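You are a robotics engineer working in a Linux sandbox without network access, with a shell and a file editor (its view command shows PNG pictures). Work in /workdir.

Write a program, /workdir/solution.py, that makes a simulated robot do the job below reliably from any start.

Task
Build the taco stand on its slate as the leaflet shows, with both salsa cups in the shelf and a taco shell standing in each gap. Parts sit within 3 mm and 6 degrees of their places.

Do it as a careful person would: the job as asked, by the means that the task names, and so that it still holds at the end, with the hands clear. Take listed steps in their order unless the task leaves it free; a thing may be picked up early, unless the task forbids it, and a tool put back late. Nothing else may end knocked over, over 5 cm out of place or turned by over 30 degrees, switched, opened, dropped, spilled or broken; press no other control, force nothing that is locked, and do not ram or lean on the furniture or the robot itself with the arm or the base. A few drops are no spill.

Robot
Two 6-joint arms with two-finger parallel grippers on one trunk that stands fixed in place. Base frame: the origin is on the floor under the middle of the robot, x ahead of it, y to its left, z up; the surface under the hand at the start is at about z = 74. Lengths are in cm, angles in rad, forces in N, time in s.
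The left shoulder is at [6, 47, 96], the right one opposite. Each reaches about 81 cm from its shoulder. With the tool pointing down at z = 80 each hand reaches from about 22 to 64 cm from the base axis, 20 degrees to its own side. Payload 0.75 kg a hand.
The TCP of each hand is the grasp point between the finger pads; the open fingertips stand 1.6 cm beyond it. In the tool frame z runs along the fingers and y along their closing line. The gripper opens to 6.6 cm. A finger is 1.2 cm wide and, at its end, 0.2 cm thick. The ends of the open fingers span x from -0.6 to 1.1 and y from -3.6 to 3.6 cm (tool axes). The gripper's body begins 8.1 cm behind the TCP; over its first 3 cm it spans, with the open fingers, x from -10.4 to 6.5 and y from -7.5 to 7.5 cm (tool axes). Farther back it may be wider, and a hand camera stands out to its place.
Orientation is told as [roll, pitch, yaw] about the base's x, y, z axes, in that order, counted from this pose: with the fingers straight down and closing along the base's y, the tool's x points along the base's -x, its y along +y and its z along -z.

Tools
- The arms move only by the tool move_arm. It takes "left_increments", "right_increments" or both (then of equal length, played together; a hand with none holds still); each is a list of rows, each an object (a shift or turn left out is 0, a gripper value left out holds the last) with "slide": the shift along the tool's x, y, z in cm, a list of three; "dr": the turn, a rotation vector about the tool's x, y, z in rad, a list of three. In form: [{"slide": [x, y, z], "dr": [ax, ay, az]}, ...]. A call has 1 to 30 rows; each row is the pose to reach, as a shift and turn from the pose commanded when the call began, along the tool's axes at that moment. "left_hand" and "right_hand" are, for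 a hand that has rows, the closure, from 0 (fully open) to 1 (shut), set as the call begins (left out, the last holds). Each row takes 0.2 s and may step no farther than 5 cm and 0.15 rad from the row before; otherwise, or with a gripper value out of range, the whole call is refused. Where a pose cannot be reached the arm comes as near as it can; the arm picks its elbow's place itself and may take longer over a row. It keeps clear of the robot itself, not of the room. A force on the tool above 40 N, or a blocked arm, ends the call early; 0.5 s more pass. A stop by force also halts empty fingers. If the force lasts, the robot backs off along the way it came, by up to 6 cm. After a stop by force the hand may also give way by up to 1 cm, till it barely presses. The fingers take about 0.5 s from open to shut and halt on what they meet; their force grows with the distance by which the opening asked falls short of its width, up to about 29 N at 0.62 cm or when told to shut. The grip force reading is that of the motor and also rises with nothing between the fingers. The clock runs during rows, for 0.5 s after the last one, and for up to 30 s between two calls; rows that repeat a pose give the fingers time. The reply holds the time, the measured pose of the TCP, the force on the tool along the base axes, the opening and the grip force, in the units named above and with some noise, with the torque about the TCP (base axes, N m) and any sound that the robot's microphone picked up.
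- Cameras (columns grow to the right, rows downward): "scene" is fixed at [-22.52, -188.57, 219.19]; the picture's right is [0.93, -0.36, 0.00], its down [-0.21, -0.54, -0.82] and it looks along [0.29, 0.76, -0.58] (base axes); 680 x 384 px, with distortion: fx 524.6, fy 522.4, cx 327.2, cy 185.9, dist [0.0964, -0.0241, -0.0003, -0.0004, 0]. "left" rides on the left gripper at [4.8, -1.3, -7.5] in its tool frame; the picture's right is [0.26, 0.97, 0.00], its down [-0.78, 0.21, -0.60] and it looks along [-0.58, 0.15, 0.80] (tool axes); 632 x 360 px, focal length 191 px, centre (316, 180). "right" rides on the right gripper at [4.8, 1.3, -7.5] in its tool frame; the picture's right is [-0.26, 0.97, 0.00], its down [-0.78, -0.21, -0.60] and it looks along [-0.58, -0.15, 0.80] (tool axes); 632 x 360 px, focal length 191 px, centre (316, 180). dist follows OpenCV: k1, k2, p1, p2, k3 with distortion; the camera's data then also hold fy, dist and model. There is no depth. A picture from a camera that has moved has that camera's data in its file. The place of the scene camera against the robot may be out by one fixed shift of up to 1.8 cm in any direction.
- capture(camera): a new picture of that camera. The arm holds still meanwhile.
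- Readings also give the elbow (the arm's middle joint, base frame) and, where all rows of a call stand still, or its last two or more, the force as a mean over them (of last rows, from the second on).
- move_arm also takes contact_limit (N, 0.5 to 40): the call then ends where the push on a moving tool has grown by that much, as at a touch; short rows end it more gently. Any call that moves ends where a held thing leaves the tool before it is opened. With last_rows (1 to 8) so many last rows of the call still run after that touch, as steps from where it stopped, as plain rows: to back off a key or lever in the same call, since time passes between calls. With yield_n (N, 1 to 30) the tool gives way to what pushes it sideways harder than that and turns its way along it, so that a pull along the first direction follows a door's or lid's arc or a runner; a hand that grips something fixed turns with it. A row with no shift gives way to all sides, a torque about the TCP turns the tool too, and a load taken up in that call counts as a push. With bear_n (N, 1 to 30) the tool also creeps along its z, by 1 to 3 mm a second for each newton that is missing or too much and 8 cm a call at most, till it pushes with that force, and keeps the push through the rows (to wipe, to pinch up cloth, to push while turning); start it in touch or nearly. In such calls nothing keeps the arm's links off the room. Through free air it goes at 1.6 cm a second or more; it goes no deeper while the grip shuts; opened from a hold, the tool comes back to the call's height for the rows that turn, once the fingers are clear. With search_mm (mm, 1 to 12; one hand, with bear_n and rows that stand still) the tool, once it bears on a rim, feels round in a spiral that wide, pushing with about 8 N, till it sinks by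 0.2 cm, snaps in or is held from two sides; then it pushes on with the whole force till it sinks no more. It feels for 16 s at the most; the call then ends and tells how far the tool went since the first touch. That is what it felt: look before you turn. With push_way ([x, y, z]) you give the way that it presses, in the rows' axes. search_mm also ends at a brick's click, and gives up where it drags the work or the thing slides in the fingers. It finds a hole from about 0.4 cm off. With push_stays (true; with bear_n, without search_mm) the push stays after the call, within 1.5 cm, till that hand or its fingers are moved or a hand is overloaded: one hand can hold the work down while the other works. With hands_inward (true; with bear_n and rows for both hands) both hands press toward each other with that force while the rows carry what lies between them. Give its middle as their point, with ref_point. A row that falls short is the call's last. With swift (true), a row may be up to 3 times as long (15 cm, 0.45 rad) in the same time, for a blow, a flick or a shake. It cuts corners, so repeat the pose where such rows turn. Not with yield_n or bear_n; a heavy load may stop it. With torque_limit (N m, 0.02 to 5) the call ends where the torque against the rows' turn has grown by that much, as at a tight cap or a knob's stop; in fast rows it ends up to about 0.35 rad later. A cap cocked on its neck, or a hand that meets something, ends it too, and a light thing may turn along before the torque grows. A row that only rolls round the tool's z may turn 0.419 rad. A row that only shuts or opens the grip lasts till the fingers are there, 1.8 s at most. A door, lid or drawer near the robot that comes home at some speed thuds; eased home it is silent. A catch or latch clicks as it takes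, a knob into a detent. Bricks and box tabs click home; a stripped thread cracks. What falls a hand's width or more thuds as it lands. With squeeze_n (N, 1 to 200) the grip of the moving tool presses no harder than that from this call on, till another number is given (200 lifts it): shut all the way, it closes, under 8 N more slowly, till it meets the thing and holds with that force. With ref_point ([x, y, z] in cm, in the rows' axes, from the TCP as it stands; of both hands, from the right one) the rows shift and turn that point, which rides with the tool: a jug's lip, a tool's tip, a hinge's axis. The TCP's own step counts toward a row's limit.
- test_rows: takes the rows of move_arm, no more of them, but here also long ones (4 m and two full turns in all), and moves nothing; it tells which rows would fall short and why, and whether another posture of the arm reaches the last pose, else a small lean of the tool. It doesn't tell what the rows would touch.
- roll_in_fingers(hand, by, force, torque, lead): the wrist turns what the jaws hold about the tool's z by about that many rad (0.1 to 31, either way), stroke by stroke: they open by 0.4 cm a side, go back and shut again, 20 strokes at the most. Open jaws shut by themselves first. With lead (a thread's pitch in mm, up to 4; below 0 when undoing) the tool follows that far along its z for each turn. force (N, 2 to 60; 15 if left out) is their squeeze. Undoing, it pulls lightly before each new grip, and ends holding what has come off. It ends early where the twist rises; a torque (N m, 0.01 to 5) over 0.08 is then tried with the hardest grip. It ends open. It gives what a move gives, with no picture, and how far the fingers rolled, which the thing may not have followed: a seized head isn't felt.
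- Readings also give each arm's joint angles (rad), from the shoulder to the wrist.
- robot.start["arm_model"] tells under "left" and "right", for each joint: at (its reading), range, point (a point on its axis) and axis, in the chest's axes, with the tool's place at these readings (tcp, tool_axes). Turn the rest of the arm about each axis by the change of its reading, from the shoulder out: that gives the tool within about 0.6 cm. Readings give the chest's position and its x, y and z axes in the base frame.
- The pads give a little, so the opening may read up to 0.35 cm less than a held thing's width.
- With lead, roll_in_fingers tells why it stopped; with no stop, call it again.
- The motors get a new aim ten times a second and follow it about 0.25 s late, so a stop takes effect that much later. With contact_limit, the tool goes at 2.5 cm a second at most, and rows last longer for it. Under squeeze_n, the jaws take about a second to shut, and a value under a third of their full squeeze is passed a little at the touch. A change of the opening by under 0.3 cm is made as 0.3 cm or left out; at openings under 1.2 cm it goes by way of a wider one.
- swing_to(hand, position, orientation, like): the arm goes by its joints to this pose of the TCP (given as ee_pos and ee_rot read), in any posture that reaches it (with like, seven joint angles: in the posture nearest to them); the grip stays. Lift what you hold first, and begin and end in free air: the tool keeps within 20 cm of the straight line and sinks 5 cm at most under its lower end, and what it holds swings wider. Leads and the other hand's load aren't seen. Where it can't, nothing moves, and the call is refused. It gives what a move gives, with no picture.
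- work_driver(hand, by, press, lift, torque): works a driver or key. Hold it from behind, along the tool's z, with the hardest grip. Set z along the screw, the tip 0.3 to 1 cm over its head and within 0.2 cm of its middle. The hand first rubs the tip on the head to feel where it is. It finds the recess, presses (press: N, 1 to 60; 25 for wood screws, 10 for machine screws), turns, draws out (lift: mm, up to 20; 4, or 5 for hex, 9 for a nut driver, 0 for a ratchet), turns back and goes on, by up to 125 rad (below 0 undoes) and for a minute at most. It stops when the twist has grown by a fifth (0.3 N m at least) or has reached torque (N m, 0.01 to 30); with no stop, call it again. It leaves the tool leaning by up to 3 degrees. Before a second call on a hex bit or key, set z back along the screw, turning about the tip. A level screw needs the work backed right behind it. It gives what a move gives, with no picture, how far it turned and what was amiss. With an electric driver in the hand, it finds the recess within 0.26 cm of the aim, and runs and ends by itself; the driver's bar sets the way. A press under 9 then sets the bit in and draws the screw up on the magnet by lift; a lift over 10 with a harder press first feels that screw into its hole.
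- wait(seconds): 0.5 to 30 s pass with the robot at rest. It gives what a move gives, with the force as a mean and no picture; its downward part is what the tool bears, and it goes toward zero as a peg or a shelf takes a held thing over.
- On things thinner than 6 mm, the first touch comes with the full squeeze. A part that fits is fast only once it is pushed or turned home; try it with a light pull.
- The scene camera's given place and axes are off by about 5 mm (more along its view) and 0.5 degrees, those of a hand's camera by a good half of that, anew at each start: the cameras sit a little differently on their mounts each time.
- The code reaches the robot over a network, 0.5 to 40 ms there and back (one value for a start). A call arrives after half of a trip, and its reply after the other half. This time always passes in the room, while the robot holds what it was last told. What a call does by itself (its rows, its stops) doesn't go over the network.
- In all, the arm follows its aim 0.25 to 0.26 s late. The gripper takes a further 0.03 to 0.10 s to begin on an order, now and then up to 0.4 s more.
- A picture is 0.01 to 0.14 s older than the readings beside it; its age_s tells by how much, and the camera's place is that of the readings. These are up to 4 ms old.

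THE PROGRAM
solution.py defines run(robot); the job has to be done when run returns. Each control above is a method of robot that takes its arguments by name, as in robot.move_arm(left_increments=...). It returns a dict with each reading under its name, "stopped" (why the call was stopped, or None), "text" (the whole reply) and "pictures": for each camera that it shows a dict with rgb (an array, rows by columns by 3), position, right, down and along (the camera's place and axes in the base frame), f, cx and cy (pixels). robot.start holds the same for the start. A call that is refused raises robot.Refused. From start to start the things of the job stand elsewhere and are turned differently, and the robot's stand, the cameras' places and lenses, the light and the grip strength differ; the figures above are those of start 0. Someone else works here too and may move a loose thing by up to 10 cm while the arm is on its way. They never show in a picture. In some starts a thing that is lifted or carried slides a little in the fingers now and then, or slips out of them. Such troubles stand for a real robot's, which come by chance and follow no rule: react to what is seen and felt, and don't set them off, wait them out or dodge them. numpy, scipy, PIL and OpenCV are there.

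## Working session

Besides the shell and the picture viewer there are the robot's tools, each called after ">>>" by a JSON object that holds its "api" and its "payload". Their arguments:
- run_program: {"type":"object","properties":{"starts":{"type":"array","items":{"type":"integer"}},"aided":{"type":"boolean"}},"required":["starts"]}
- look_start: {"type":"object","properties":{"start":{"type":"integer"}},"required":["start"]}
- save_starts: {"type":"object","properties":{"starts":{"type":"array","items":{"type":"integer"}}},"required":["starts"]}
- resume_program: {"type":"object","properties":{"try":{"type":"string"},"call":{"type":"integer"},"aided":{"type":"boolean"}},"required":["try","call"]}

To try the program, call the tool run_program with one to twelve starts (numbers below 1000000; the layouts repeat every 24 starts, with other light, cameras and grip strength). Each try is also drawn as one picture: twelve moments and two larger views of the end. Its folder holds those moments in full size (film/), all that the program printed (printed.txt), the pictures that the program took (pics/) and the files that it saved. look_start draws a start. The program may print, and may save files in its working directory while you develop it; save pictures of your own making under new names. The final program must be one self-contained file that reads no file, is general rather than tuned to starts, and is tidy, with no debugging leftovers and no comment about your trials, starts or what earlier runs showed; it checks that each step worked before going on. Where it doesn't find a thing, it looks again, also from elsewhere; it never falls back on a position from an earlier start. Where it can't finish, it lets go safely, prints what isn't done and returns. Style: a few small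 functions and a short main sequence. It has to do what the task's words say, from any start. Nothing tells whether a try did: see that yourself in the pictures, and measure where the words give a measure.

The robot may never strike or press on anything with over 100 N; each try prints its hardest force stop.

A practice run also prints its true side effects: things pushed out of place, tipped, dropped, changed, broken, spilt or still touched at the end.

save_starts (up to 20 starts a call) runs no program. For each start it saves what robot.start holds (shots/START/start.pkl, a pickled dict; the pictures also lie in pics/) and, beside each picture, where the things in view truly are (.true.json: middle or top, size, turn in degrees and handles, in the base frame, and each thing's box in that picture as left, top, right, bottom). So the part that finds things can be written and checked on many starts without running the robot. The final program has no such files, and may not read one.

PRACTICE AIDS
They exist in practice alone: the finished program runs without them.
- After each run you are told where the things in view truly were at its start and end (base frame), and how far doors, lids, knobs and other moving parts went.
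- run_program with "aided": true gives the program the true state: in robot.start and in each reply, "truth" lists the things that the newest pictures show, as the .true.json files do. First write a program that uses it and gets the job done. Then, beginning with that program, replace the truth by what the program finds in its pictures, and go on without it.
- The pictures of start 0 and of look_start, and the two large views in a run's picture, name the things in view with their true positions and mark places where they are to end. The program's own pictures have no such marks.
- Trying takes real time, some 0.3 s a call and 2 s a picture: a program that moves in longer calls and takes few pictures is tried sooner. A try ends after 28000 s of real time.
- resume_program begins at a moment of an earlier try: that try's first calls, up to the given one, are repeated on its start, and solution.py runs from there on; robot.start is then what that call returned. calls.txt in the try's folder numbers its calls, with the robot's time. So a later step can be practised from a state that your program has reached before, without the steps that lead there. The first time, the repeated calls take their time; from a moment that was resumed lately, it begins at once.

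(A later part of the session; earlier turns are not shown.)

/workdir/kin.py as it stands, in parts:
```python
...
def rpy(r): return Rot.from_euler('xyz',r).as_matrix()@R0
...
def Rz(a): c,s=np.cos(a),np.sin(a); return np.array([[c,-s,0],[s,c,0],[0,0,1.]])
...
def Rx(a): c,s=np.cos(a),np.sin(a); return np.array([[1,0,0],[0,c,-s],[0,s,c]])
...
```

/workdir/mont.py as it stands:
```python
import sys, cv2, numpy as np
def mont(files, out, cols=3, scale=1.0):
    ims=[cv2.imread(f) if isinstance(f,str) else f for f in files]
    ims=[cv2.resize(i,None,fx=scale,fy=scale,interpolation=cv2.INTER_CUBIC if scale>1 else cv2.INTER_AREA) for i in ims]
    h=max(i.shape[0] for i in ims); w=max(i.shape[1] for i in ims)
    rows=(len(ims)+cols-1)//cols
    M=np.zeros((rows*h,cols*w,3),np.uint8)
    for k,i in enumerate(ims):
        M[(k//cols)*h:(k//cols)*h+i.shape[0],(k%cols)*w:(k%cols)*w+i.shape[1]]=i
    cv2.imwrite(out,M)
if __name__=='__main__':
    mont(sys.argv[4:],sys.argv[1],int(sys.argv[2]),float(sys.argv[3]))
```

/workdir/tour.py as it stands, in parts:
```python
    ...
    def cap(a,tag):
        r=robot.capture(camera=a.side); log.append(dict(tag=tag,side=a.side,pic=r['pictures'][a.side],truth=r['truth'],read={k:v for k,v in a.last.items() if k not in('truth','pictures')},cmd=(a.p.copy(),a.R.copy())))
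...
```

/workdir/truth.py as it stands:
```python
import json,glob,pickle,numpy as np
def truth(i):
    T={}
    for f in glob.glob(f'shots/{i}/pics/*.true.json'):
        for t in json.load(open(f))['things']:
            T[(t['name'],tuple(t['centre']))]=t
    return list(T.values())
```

View /workdir/tmp/m.png

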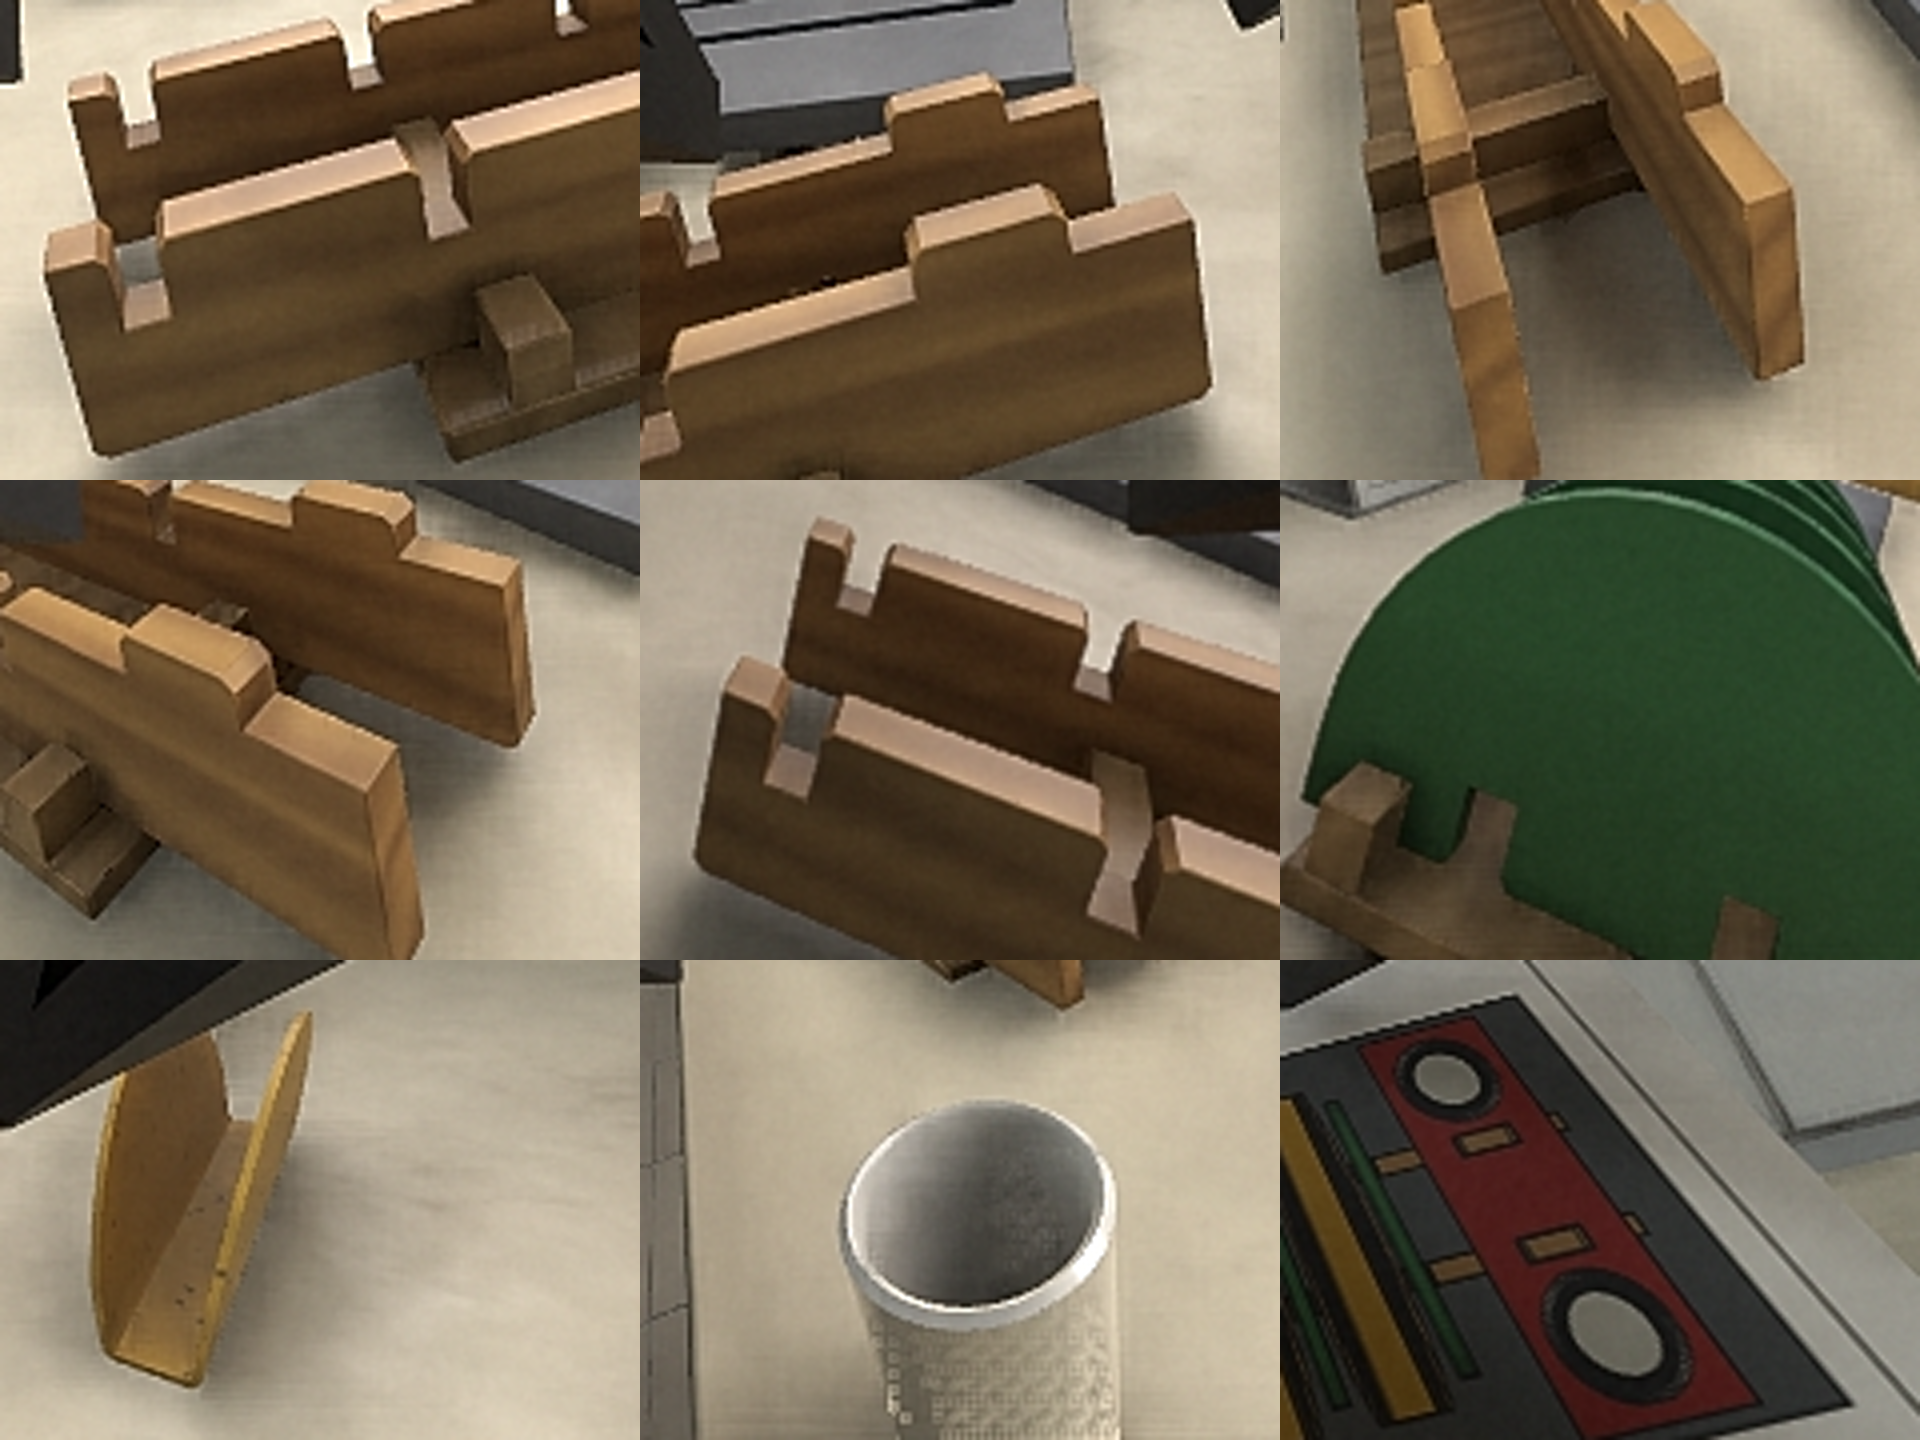

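```bash
cd /workdir; cat > vis0.py <<'E'
# offline measuring tool: parametric prisms + edge fit
import numpy as np, cv2, pickle
from kin import *
from scipy.ndimage import map_coordinates
def pose(R=np.eye(3),p=(0,0,0)):
    T=np.eye(4); T[:3,:3]=R; T[:3,3]=p; return T
def inv(T): return pose(T[:3,:3].T,-T[:3,:3].T@T[:3,3])
def app(T,P): return P@T[:3,:3].T+T[:3,3]
def expo(v): return pose(Rot.from_rotvec(v[3:]).as_matrix(),v[:3])
def logo(T): return np.r_[T[:3,3],Rot.from_matrix(T[:3,:3]).as_rotvec()]
UPR=pose(Rx(np.pi/2))
def rect(x0,x1,y0,y1): return np.array([[x0,y0],[x1,y0],[x1,y1],[x0,y1]],float)
def circ(x,y,r,n=24): a=np.arange(n)*2*np.pi/n; return np.c_[x+r*np.cos(a),y+r*np.sin(a)]
G=dict(gl=14.15,gw=0.55,gy=2.3,gd=1.0, rh=3.4,rs0=-12.8,rsp=4.2,rsw=0.42,rsd=1.2,rc=0.2,t0=9.5,t1=12.1,rbc=0.2,
       dny=2.3,dnw=0.52,dnh=1.3,dc=0.2,de0=0.0, sy=2.3,sw=0.55,sl=1.45,hx=5.4,hr=2.25,
       shb=0.9,sht=1.7,sh0=1.5,shl=6.35,shw=0.22,she=6.35,shp=2.0, cr=2.1,cri=1.85,crb=2.1)
def shapes(G):
    g=type('g',(),G); S={}
    S['slate']=[([rect(-16,16,-8.5,8.5)]+[rect(-g.gl,g.gl,s*g.gy-g.gw,s*g.gy+g.gw)[::-1] for s in(-1,1)],0,1.6,np.eye(4))]
    p=[(-14,g.rbc),(-14+g.rbc,0),(14-g.rbc,0),(14,g.rbc),(14,g.rh),(g.t1,g.rh),(g.t1,4.2-g.rc),(g.t1-g.rc,4.2),(g.t0+g.rc,4.2),(g.t0,4.2-g.rc),(g.t0,g.rh)]
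    for k in range(4,-1,-1):
        x=g.rs0+k*g.rsp; w=g.rsw; c=g.rc
        p+=[(x+w+c,g.rh),(x+w,g.rh-c),(x+w,g.rh-g.rsd),(x-w,g.rh-g.rsd),(x-w,g.rh-c),(x-w-c,g.rh)]
    p+=[(-14,g.rh)]
    S['rail']=[([np.array(p)],-0.4,0.4,UPR)]
    p=[]
    for x in(-g.dny,g.dny):
        w=g.dnw;c=g.dc
        p+=[(x-w-c,0),(x-w,c),(x-w,g.dnh),(x+w,g.dnh),(x+w,c),(x+w+c,0)]
    a=np.linspace(0,np.pi,25)
    p+=[(5.6,-1e-4)]+list(zip(5.6*np.cos(a),g.de0+1e-3+(6.8-g.de0)*np.sin(a)))+[(-5.6,-1e-4)]
    S['divider']=[([np.array(p)],-0.3,0.3,UPR)]
    S['shelf']=[([rect(-8,8,-2.8,2.8)]+[rect(s*g.sy-g.sw,s*g.sy+g.sw,-g.sl,g.sl)[::-1] for s in(-1,1)]+[circ(s*g.hx,0,g.hr)[::-1] for s in(-1,1)],0,0.8,np.eye(4))]
    lean=np.arctan2(g.sht-g.shb,6.15); H=6.15/np.cos(lean)
    w=np.array([(-g.shl,0),(g.shl,0)]+list(zip(g.she*np.sign(np.cos(a))*np.abs(np.cos(a))**(2/g.shp),g.sh0+(H-g.sh0)*np.abs(np.sin(a))**(2/g.shp))))
    S['shell']=[([w],-g.shw,0,pose(Rz(r))@pose(Rx(np.pi/2+lean),(0,-g.shb,0))) for r in(0,np.pi)]+[([rect(-g.shl,g.shl,-g.shb+0.1,g.shb-0.1)],0,g.shw,np.eye(4))]
    S['cup']=[([circ(0,0,g.cr),circ(0,0,g.cri)[::-1]],0,5,np.eye(4))]
    return S
def edges(prisms):
    out=[]
    for loops,z0,z1,F in prisms:
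        for L in loops:
            d=np.roll(L,-1,0)-L; n=np.c_[d[:,1],-d[:,0],0*d[:,0]]/np.linalg.norm(d,axis=1)[:,None]
            A=lambda P,z: np.c_[P,np.full(len(P),z)]
            Z=np.tile([0,0,1.],(len(L),1)); M=np.roll(L,-1,0)
            for a,b,n1,n2 in[(A(L,z0),A(M,z0),n,-Z),(A(L,z1),A(M,z1),n,Z),(A(L,z0),A(L,z1),n,np.roll(n,1,0))]:
                out.append(np.stack([app(F,a),app(F,b),n1@F[:3,:3].T,n2@F[:3,:3].T],1))
    return np.concatenate(out)
def blocked(prisms,T,o,P):
    hit=np.zeros(len(P),bool)
    for loops,z0,z1,F in prisms:
        Ti=inv(T@F); a=app(Ti,o); d=app(Ti,P)-a
        lo=np.r_[loops[0].min(0),z0]; hi=np.r_[loops[0].max(0),z1]
        with np.errstate(all='ignore'): t0=(lo-a)/d; t1=(hi-a)/d
        tn=np.maximum(np.minimum(t0,t1).max(1),0); tf=np.minimum(np.maximum(t0,t1).min(1),1)
        i=np.flatnonzero((tn<tf)&~hit)
        if not len(i): continue
        s=(a+d[i]*(tn[i,None]+1e-6))[:,:2]; e=d[i,:2]*(tf-tn)[i,None]
        A=np.concatenate(loops); B=np.concatenate([np.roll(L,-1,0) for L in loops])-A
        r=A[None]-s[:,None]
        with np.errstate(all='ignore'):
            den=e[:,None,0]*B[None,:,1]-e[:,None,1]*B[None,:,0]
            t=(r[...,0]*B[None,:,1]-r[...,1]*B[None,:,0])/den; u=(r[...,0]*e[:,None,1]-r[...,1]*e[:,None,0])/den
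        c=(u>=0)&(u<1)&(t>0)
        hit[i]=(c&(t<1)).any(1)|(c.sum(1)%2==1)
    return hit
F_,CX,CY=191.2,315.5,179.5
def proj(Tc,P):
    Q=app(inv(Tc),P); return np.c_[CX+F_*Q[:,0]/Q[:,2],CY+F_*Q[:,1]/Q[:,2]],Q[:,2]
def campose(pic):
    R=np.c_[pic['right'],pic['down'],pic['along']]; return pose(Rot.from_matrix(R).as_matrix(),pic['position'])
KIND={'slate base':'slate','slotted rail':'rail','green divider':'divider','red cup shelf':'shelf','salsa cup':'cup','taco shell':'shell'}
def truth_objs(truth):
    o=[]
    for t in truth:
        if t['name'] in KIND:
            k=KIND[t['name']]; y=np.radians(t['yaw'])+(np.pi/2 if k in('shelf','shell') else 0)
            o.append([k,pose(Rz(y),[t['centre'][0],t['centre'][1],t['foot_top_z'][0]])])
    return o
def samples(S,E,objs,Tc,mask,step=4):
    out=[]; o=Tc[:3,3]
    for j,(k,T) in enumerate(objs):
        e=E[k]; a=app(T,e[:,0]); b=app(T,e[:,1]); n1=e[:,2]@T[:3,:3].T; n2=e[:,3]@T[:3,:3].T
        f1=((o-a)*n1).sum(1)>0; f2=((o-a)*n2).sum(1)>0; smooth=(n1*n2).sum(1)>0.9
        ua,za=proj(Tc,a); ub,zb=proj(Tc,b)
        ok=np.flatnonzero((f1|f2)&(~smooth|(f1!=f2))&(np.maximum(za,zb)>2))
        n=np.clip(np.linalg.norm(a-b,axis=1)*F_/np.maximum((za+zb)/2,8)/step,0,100)[ok]; n=np.where(n>0.4,np.ceil(n),0).astype(int)
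        ei=np.repeat(ok,n); 
        if not len(ei): continue
        t=np.concatenate([(np.arange(m)+.5)/m for m in n if m])
        P=a[ei]+(b-a)[ei]*t[:,None]; u,z=proj(Tc,P)
        v=(z>2)&(u[:,0]>4)&(u[:,0]<627)&(u[:,1]>4)&(u[:,1]<355)
        v[v]&=~mask[u[v,1].astype(int),u[v,0].astype(int)]
        ei,t,P,u=ei[v],t[v],P[v],u[v]
        Q=P+0.01*(n1+n2)[ei]; v=np.ones(len(P),bool)
        for k2,T2 in objs:
            if v.any(): v[v]&=~blocked(S[k2],T2,o,Q[v])
        ei,t,P,u=ei[v],t[v],P[v],u[v]
        d=proj(Tc,P+(b-a)[ei]*1e-3)[0]-u; d/=np.linalg.norm(d,axis=1)[:,None]+1e-12
        out.append(dict(j=j,ei=ei,t=t,u=u,d=d,n=np.c_[d[:,1],-d[:,0]],P=P))
    return out
def profile(img,u,d,n,R,h=0.5):
    s=np.arange(-R-1,R+1+1e-6,h); acc=0
    for w in(-1,0,1):
        X=u[:,None]+n[:,None]*s[None,:,None]+w*d[:,None]
        acc=acc+cv2.remap(img,X[...,0].astype(np.float32),X[...,1].astype(np.float32),cv2.INTER_LINEAR,borderMode=cv2.BORDER_REPLICATE)
    k=int(round(1/h)); acc=acc/3
    g=acc[:,2*k:]-acc[:,:-2*k]
    return s[k:-k],g,acc[:,k:-k]
def draw(pic,sm,scale=2):
    im=cv2.resize(cv2.cvtColor(pic['rgb'],cv2.COLOR_RGB2BGR),None,fx=scale,fy=scale,interpolation=cv2.INTER_CUBIC)
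    for s in sm:
        for u in s['u']: cv2.circle(im,tuple(int(x) for x in np.round(((u+.5)*scale-.5)*8)),8,(255,0,255),-1,cv2.LINE_AA,3)
    return cv2.rotate(im,cv2.ROTATE_180)
E
cat > fit1.py <<'E'
from vis0 import *
from mont import mont
log=pickle.load(open('tour14.pkl','rb'))
masks={}
for side in('left','right'):
    g=np.array([cv2.cvtColor(l['pic']['rgb'],cv2.COLOR_RGB2GRAY) for l in log if l['side']==side])
    m=(np.percentile(g,40,axis=0)<62).astype(np.uint8); m[:110]=0
    m=cv2.morphologyEx(m,cv2.MORPH_OPEN,np.ones((3,3)))
    masks[side]=cv2.dilate(m,np.ones((9,9)))>0
    cv2.imwrite(f'tmp/mask_{side}.png',masks[side].astype(np.uint8)*255)
import json
objs=truth_objs(json.load(open('shots/14/pics/000_scene.true.json'))['things'])
import truth as tr
objs=truth_objs(tr.truth(14)); print(len(objs))
S=shapes(G); E={k:edges(v) for k,v in S.items()}
def jac(Tc,P,n):
    Q=app(inv(Tc),P); a=np.c_[n[:,0]*F_/Q[:,2],n[:,1]*F_/Q[:,2],-(n[:,0]*Q[:,0]+n[:,1]*Q[:,1])*F_/Q[:,2]**2]
    return -np.c_[a,np.cross(Q,a)]
def fitcam(l,Tc):
    img=l['pic']['rgb'].astype(np.float32); mask=masks[l['side']]
    T0=Tc.copy()
    for R,sig in[(24,None),(10,4),(6,2.5),(4,1.5),(3,1),(2,0.7)]:
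        sm=samples(S,E,objs,Tc,mask); cat=lambda k:np.concatenate([s[k] for s in sm])
        s,g,c=profile(img,cat('u'),cat('d'),cat('n'),R); m=np.linalg.norm(g,axis=2)/(c.mean(2)+20); m=np.clip(m-0.05,0,0.5)
        J=jac(Tc,cat('P'),cat('n'))
        if sig is None:
            rng=np.random.default_rng(0); mb=cv2.GaussianBlur(m,(0,0),sigmaX=3,sigmaY=0.01); mu=np.zeros(6); sd=np.array([.5,.5,.5,.035,.035,.035]); C=np.diag(sd**2)
            for it in range(8):
                X=rng.multivariate_normal(mu,C,3000); idx=np.clip(np.round((X@J.T+R)*2).astype(int),0,len(s)-1)
                sc=mb[np.arange(len(J))[None],idx].mean(1); b=X[np.argsort(-sc)[:60]]; mu=b.mean(0); C=np.cov(b.T)*1.5
            Tc=Tc@expo(mu); continue
        x=np.zeros(6)
        for it in range(5):
            w=m**2*np.exp(-.5*((s[None]-(J@x)[:,None])/sig)**2); W=w.sum(1)+1e-9; d=(w*s).sum(1)/W; W=W/(W+0.05)
            x=np.linalg.solve(J.T@(J*W[:,None])+np.diag([1,1,1,100,100,100]),J.T@(W*d))
        Tc=Tc@expo(x)
    return Tc,W.mean()
if __name__=='__main__':
    np.set_printoptions(precision=2,suppress=True,linewidth=150)
    out={}
    for i,l in enumerate(log):
        if i<6: continue
        T0=campose(l['pic']); Tc,q=fitcam(l,T0); out[i]=Tc
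        Tt=pose(rpy(l['read'][l['side']+'_ee_rot']),l['read'][l['side']+'_ee_pos']); D=Tc@inv(T0)@Tt
        print(i,l['side'],'q %.2f'%q,'dTCP',D[:3,3]-Tt[:3,3],'drot tool',np.degrees(logo(inv(Tt)@D)[3:]),np.array(l['read'][l['side']+'_joint angles'])[[0,1,3,4,5,6]])
    pickle.dump(out,open('cams14.pkl','wb'))
    mont([draw(log[i]['pic'],samples(S,E,objs,out[i],masks[log[i]['side']]),1.5) for i in(7,21,31,33,42,28)],'tmp/m.png',2)
E
time python3 fit1.py
```

```text
15
6 right q 0.79 dTCP [0.6  0.87 0.35] drot tool [ 1.25  0.93 -0.17] [ 0.7   0.58  1.35 -0.04  0.91  0.12]
7 right q 0.89 dTCP [ 0.22 -0.24  0.01] drot tool [-0.06 -0.9  -0.45] [ 0.87  0.56  1.5  -0.52  0.83  1.18]
8 right q 0.82 dTCP [0.51 0.64 0.48] drot tool [ 1.23  0.36 -0.2 ] [ 0.45  0.53  1.59  0.71  0.78 -1.41]
9 right q 0.89 dTCP [ 0.39 -0.44  0.05] drot tool [ 1.7   0.49 -0.74] [ 0.61  0.38  2.07  2.07  0.16 -2.22]
10 right q 0.81 dTCP [ 0.36 -0.22  0.5 ] drot tool [-1.13 -0.81 -0.19] [ 0.56  0.61  1.52 -0.14  0.84  0.65]
11 right q 0.83 dTCP [0.49 0.19 0.35] drot tool [ 1.13 -0.03 -0.14] [ 0.39  0.59  1.61  0.5   0.82 -1.44]
12 right q 0.86 dTCP [ 0.01 -0.31  0.38] drot tool [-0.31  0.77 -0.36] [ 0.72  0.48  1.97 -1.34  0.46  1.91]
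13 right q 0.73 dTCP [ 0.47  0.05 -0.14] drot tool [ 0.17 -0.11 -0.16] [ 1.    0.34  1.67 -0.09  1.08  0.85]
14 right q 0.72 dTCP [-0.03  0.1   0.34] drot tool [ 0.05  0.66 -0.56] [ 1.33  0.18  2.1  -0.82  0.79  1.7 ]
15 right q 0.81 dTCP [0.15 1.12 0.27] drot tool [1.43 0.63 0.46] [ 0.72  0.16  2.08  0.62  0.74 -1.41]
16 right q 0.71 dTCP [ 0.49 -0.19  0.14] drot tool [-0.46 -0.23 -0.02] [0.77 0.29 2.01 0.   0.83 0.57]
17 right q 0.73 dTCP [-0.05 -0.57  0.25] drot tool [ 0.07  1.01 -0.62] [ 1.16  0.13  2.5  -1.51  0.57  2.33]
18 right q 0.71 dTCP [0.45 0.08 0.02] drot tool [ 0.16 -0.19  0.26] [ 0.93  0.39  1.83 -0.01  0.9   0.73]
19 right q 0.69 dTCP [-0.18 -0.21  0.38] drot tool [-0.    0.78 -0.59] [ 1.28  0.25  2.28 -1.28  0.65  2.18]
20 right q 0.71 dTCP [ 0.57 -0.17 -0.29] drot tool [ 0.05 -0.4   0.09] [ 1.04  0.53  1.59 -0.01  1.01  0.84]
21 right q 0.67 dTCP [ 0.14  0.34 -0.04] drot tool [ 1.08  0.51 -0.41] [ 1.37  0.4   2.03 -1.1   0.74  2.03]
22 right q 0.73 dTCP [ 0.57 -0.23 -0.26] drot tool [-0.09 -0.01 -0.11] [ 1.13  0.7   1.28 -0.01  1.16  0.93]
23 right q 0.77 dTCP [ 0.5  -0.3  -0.25] drot tool [ 0.75  0.26 -0.54] [ 1.44  0.55  1.74 -0.96  0.85  1.91]
24 right q 0.84 dTCP [0.3  0.03 0.31] drot tool [1.35 0.58 0.27] [ 0.33  0.23  2.32  1.11  0.78 -2.27]
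25 right q 0.81 dTCP [ 0.29 -0.43  0.09] drot tool [ 1.39  1.15 -0.08] [ 0.58  0.08  2.59  2.18  0.33 -2.55]
26 right q 0.81 dTCP [ 0.56 -0.2   0.16] drot tool [-0.25 -1.18  0.02] [0.22 0.67 1.28 0.01 1.19 0.21]
27 right q 0.84 dTCP [ 0.23 -0.17  0.43] drot tool [ 0.27  0.13 -0.09] [ 0.33  0.3   2.1  -1.34  0.21  1.6 ]
28 right q 0.84 dTCP [ 0.36 -0.02  0.77] drot tool [1.81 0.18 0.01] [-0.09  0.61  1.54  0.8   1.14 -1.99]
29 right q 0.82 dTCP [0.43 0.42 0.29] drot tool [ 0.55 -0.3  -0.04] [ 0.26  0.63  1.36  0.01  1.15 -1.24]
30 right q 0.72 dTCP [ 0.33 -0.26  0.01] drot tool [-0.17 -0.92  0.15] [ 0.54 -0.03  2.51  0.01  0.65  0.54]
31 right q 0.80 dTCP [ 0.3  -0.36  0.19] drot tool [ 1.47  0.43 -0.13] [ 0.33 -0.41  2.96  1.55  0.32 -1.95]
32 right q 0.79 dTCP [0.23 0.08 0.39] drot tool [1.35 0.29 0.03] [-0.17 -0.16  2.78  1.08  0.89 -2.48]
33 left q 0.79 dTCP [ 0.29  0.86 -0.  ] drot tool [ 0.43  2.03 -3.81] [0.9  0.33 2.01 0.   0.79 0.9 ]
34 left q 0.80 dTCP [0.35 0.91 0.23] drot tool [ 0.97  2.9  -3.51] [0.9  0.24 1.98 0.   0.9  0.9 ]
35 left q 0.81 dTCP [ 0.78  1.43 -0.07] drot tool [-1.82  0.83 -4.04] [ 1.27  0.18  2.38 -1.19  0.58  2.12]
36 left q 0.76 dTCP [ 1.12 -0.26  0.48] drot tool [-0.42 -1.38 -4.07] [ 0.61  0.2   2.37  1.18  0.58 -2.12]
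37 left q 0.78 dTCP [ 0.52 -0.   -0.16] drot tool [ 1.41 -0.88 -3.69] [ 0.98  0.3   1.99 -0.    0.82 -0.72]
38 left q 0.82 dTCP [-0.05  0.68 -0.3 ] drot tool [ 1.32  0.19 -3.28] [0.48 0.55 1.37 0.01 1.22 0.47]
39 left q 0.82 dTCP [ 0.54  1.47 -0.3 ] drot tool [-1.44  1.13 -4.38] [ 0.74  0.24  2.11 -1.1   0.51  1.67]
40 left q 0.85 dTCP [ 0.81 -0.03 -0.11] drot tool [ 1.15 -1.77 -3.78] [ 0.39  0.39  1.66  0.32  0.95 -1.17]
41 left q 0.69 dTCP [-0.1  -0.28  0.15] drot tool [-6.86 -3.05  2.27] [ 0.01  0.41  1.93  0.93  0.95 -2.07]
42 left q 0.66 dTCP [ 0.41  0.43 -0.14] drot tool [-5.29 -7.02  3.53] [-0.14  0.55  1.94  1.2   1.15 -2.43]
43 left q 0.83 dTCP [1.68 0.61 0.35] drot tool [-1.22 -1.27 -3.66] [-0.02  0.32  2.29  1.65  0.75 -2.46]
44 left q 0.78 dTCP [ 0.72  0.68 -0.03] drot tool [ 0.69  0.2  -3.71] [ 0.88  0.79  1.03 -0.05  0.82  0.11]
45 left q 0.80 dTCP [ 0.39  1.39 -0.48] drot tool [ 0.06  1.21 -2.93] [ 1.08  1.03  0.6  -0.56  1.24  1.21]
46 left q 0.75 dTCP [1.16 1.67 0.45] drot tool [ 0.49 -1.69 -3.82] [ 0.68  0.77  1.22  0.7   0.72 -1.15]
47 left q 0.76 dTCP [ 0.51  1.56 -0.25] drot tool [-1.98  1.76 -2.81] [ 1.46  0.7   1.43 -0.77  1.2   2.02]
48 left q 0.70 dTCP [ 0.19  0.93 -0.04] drot tool [-0.12  2.5  -3.16] [ 1.12  0.66  1.33 -0.01  1.13  1.33]
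real	0m14.033s
user	0m24.227s
sys	0m0.964s
```

View /workdir/tmp/m.png

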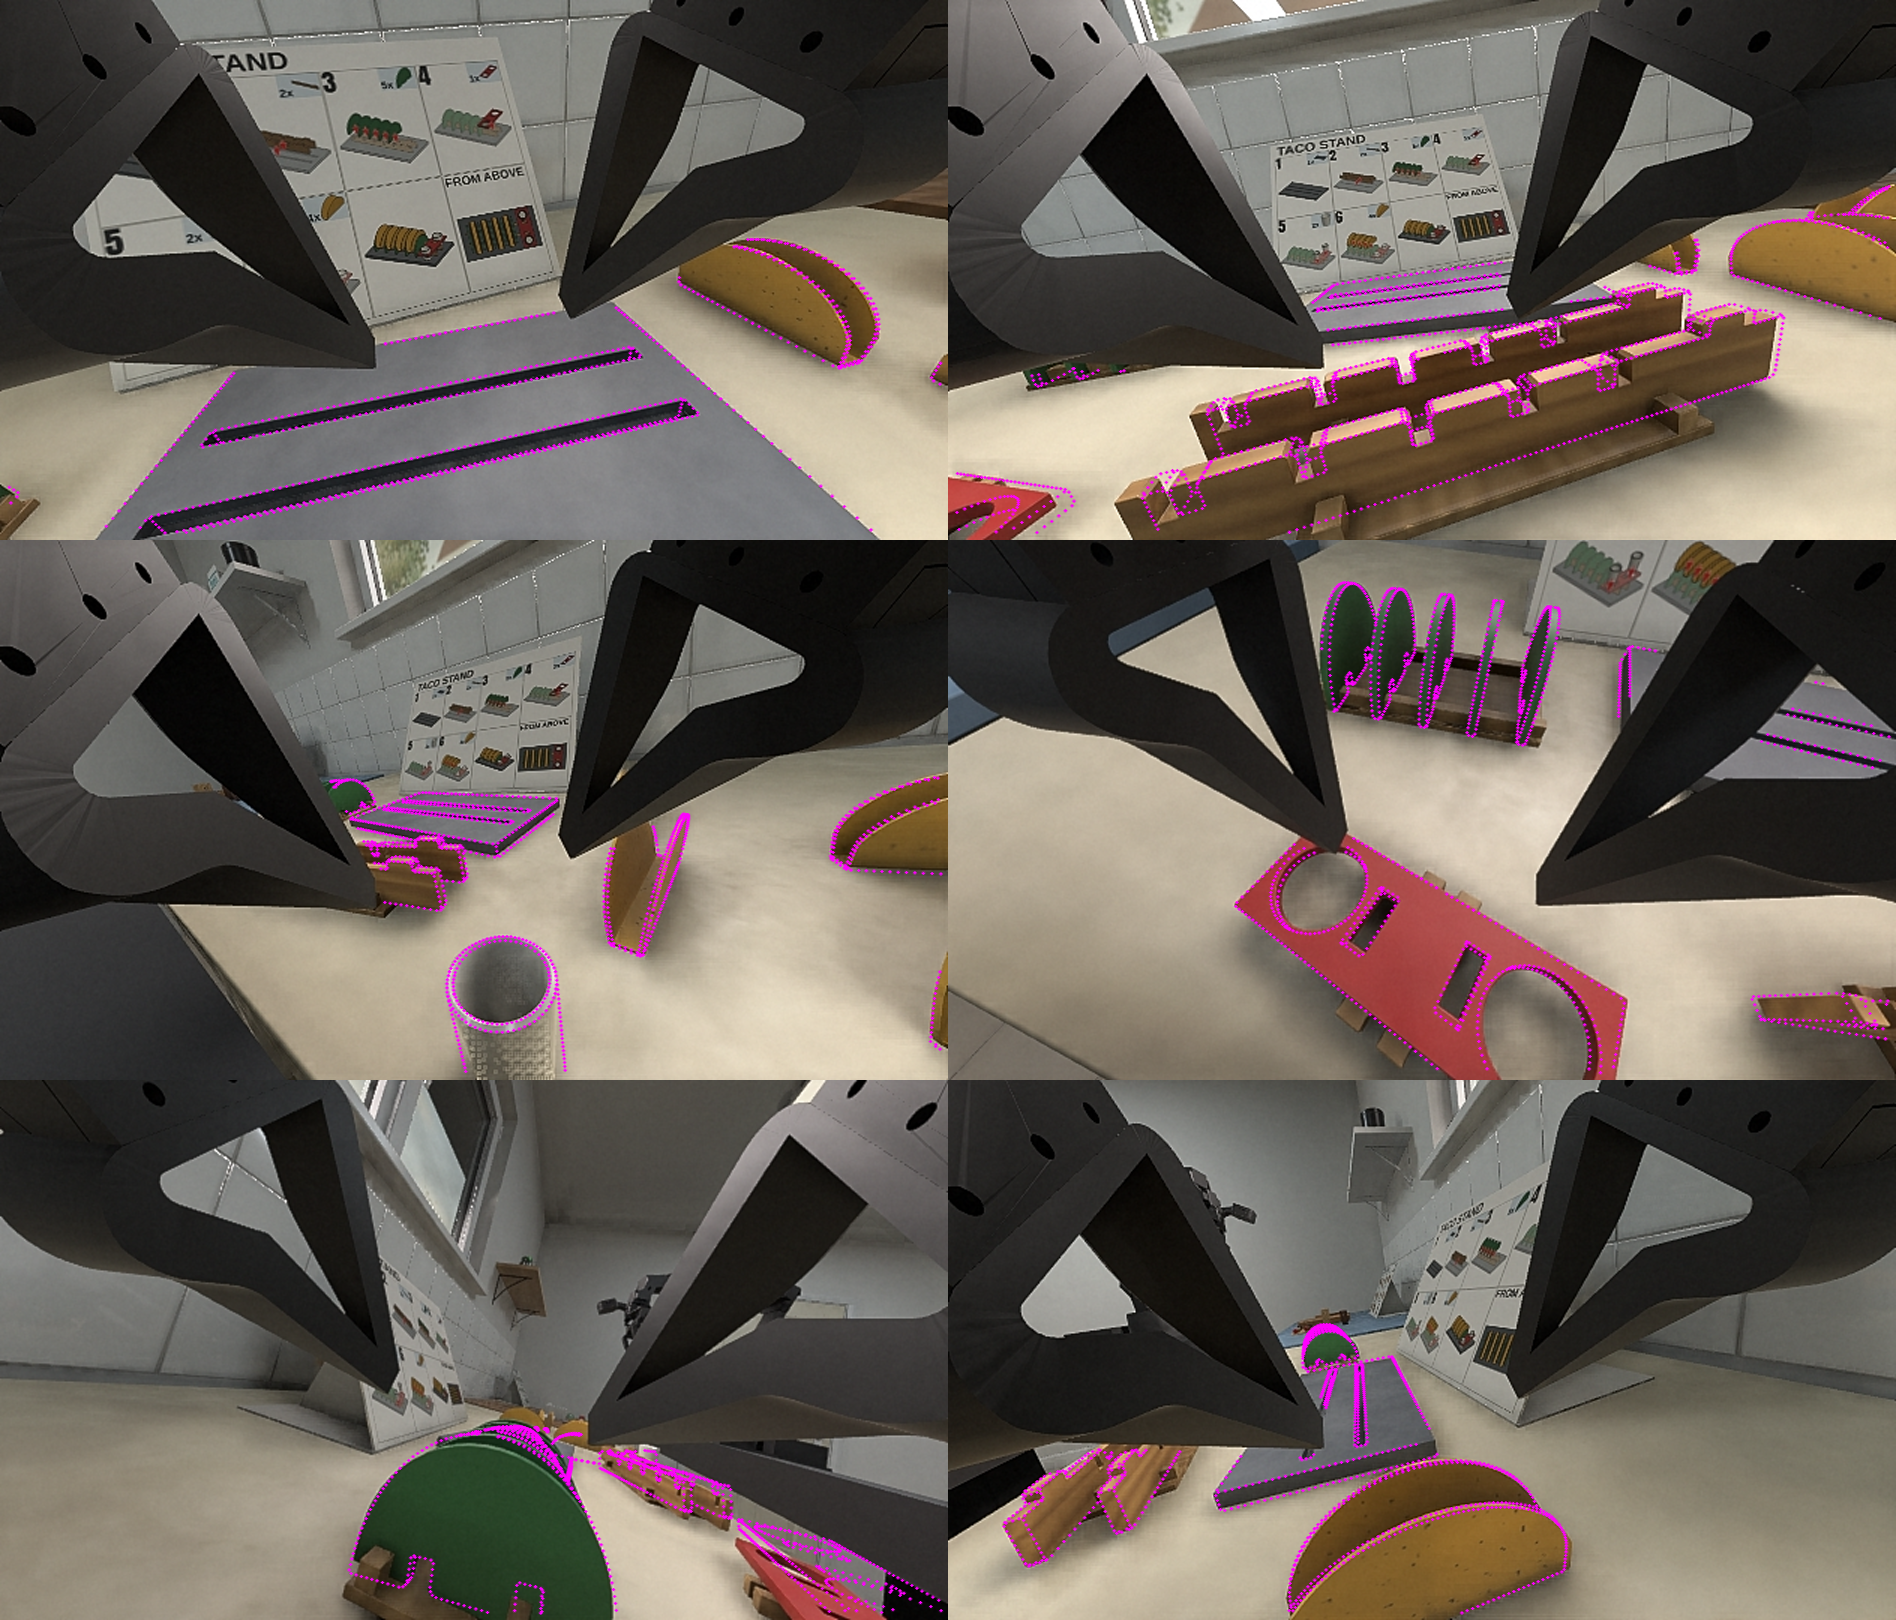

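```bash
cd /workdir; cat >> vis0.py <<'E'
def cast(S,objs,o,D):
    """nearest hit: distance, object index, normal"""
    best=np.full(len(D),np.inf); who=np.full(len(D),-1); N=np.tile([0,0,1.],(len(D),1))
    for j,(k,T) in enumerate(objs):
      for loops,z0,z1,F in S[k]:
        Tf=T@F; a=app(inv(Tf),o); d=D@Tf[:3,:3]; d=np.where(np.abs(d)<1e-9,1e-9,d)
        lo=np.r_[loops[0].min(0)-1e-3,z0]; hi=np.r_[loops[0].max(0)+1e-3,z1]
        t0=(lo-a)/d; t1=(hi-a)/d
        tn=np.maximum(np.minimum(t0,t1).max(1),0); tf=np.maximum(t0,t1).min(1)
        i=np.flatnonzero((tn<tf)&(tn<best))
        if not len(i): continue
        A=np.concatenate(loops)-a[:2]; B=np.concatenate([np.roll(L,-1,0)-L for L in loops]); e=d[i]
        den=e[:,:1]*B[:,1]-e[:,1:2]*B[:,0]; den=np.where(np.abs(den)<1e-12,1e-12,den)
        t=(A[:,0]*B[:,1]-A[:,1]*B[:,0])/den; u=(A[:,0]*e[:,1:2]-A[:,1]*e[:,:1])/den
        c=(u>=0)&(u<1)&(t>tn[i,None]); cap=c.sum(1)%2==1
        t=np.where(c,t,np.inf); m=t.argmin(1); th=np.where(cap,tn[i],t[np.arange(len(i)),m])
        n=np.where(cap[:,None],np.c_[0*e[:,:2],-np.sign(e[:,2])],np.c_[B[m,1],-B[m,0],0*th.clip(0,1)]/np.linalg.norm(B[m],axis=1)[:,None])
        ok=(th<=tf[i])&(th<best[i]); i=i[ok]
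        best[i]=th[ok]; who[i]=j; N[i]=n[ok]@Tf[:3,:3].T
    return best,who,N
def rays(Tc,u):
    D=np.c_[(u[:,0]-CX)/F_,(u[:,1]-CY)/F_,np.ones(len(u))]@Tc[:3,:3].T
    return D/np.linalg.norm(D,axis=1)[:,None]
E
cat > col.py <<'E'
from fit1 import *
from collections import defaultdict
np.set_printoptions(precision=2,suppress=True,linewidth=150)
cams=pickle.load(open('cams14.pkl','rb'))
gx,gy=np.meshgrid(np.arange(2,630,3),np.arange(2,358,3)); U=np.c_[gx.ravel(),gy.ravel()]
acc=defaultdict(list)
for i,Tc in cams.items():
    l=log[i]
    if i in(41,42,21): continue
    u=U[~masks[l['side']][U[:,1],U[:,0]]]; D=rays(Tc,u); t,w,N=cast(S,objs,Tc[:3,3],D)
    c=np.log(l['pic']['rgb'][u[:,1],u[:,0]]+4.)
    tt=(74-Tc[2,3])/D[:,2]; P=Tc[:3,3]+D*tt[:,None]
    tab=(w<0)&(tt>0)&(P[:,0]>24)&(P[:,0]<62)&(np.abs(P[:,1])<50)
    if tab.sum()<300: continue
    ref=np.median(c[tab],axis=0); acc['table'].append(ref)
    for k in S:
        m=np.isin(w,[j for j,o in enumerate(objs) if o[0]==k])
        for nm,f in[('top',N[:,2]>.9),('mid',(N[:,2]>.4)&(N[:,2]<.9)),('-x',(N[:,0]<-.7)),('+x',N[:,0]>.7),('y',np.abs(N[:,1])>.7)]:
            if (m&f).sum()>25:
                d=np.median(c[m&f],axis=0)-ref; acc[k+' '+nm].append([d[1],d[0]-d[1],d[2]-d[1]])
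for k in sorted(acc): print(k.ljust(14),len(acc[k]),np.median(acc[k],0),np.std(acc[k],0))
E
python3 col.py
```

```text
15
cup +x         5 [-0.01  0.    0.01] [0.04 0.01 0.01]
cup -x         3 [-0.61 -0.04  0.03] [0.1  0.02 0.01]
cup top        3 [-0.01 -0.04  0.08] [0.06 0.01 0.01]
cup y          8 [-0.18 -0.01  0.01] [0.12 0.01 0.02]
divider -x     14 [-0.86 -0.49 -0.34] [0.19 0.16 0.03]
divider mid    11 [-0.65 -0.52 -0.27] [0.1  0.03 0.04]
divider top    9 [-0.31 -0.31 -0.13] [0.09 0.14 0.09]
divider y      29 [-1.05 -0.49 -0.38] [0.22 0.14 0.05]
rail +x        9 [-0.59  0.27 -0.32] [0.13 0.01 0.03]
rail -x        20 [-1.03  0.24 -0.36] [0.11 0.02 0.04]
rail mid       13 [-0.21  0.18 -0.22] [0.09 0.02 0.05]
rail top       27 [-0.17  0.17 -0.23] [0.08 0.03 0.05]
rail y         24 [-0.75  0.24 -0.34] [0.28 0.05 0.09]
shelf +x       1 [-1.07  0.9  -0.04] [0. 0. 0.]
shelf -x       5 [-1.58  0.82 -0.04] [0.25 0.12 0.06]
shelf top      14 [-0.92  0.88  0.07] [0.14 0.12 0.01]
shelf y        13 [-1.46  0.87 -0.03] [0.3  0.16 0.05]
shell +x       1 [-0.56  0.22 -0.5 ] [0. 0. 0.]
shell -x       14 [-0.67  0.2  -0.51] [0.15 0.04 0.09]
shell mid      14 [-0.29  0.15 -0.46] [0.16 0.04 0.06]
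shell top      11 [-0.63  0.19 -0.49] [0.19 0.03 0.15]
shell y        28 [-0.69  0.22 -0.55] [0.15 0.03 0.07]
slate +x       2 [-0.76 -0.06  0.18] [0.37 0.   0.01]
slate -x       35 [-1.25 -0.05  0.1 ] [0.2  0.04 0.06]
slate top      40 [-0.39 -0.06  0.15] [0.08 0.01 0.01]
slate y        17 [-1.15 -0.03  0.06] [0.26 0.02 0.03]
table          40 [5.23 5.17 5.04] [0.08 0.08 0.08]
```

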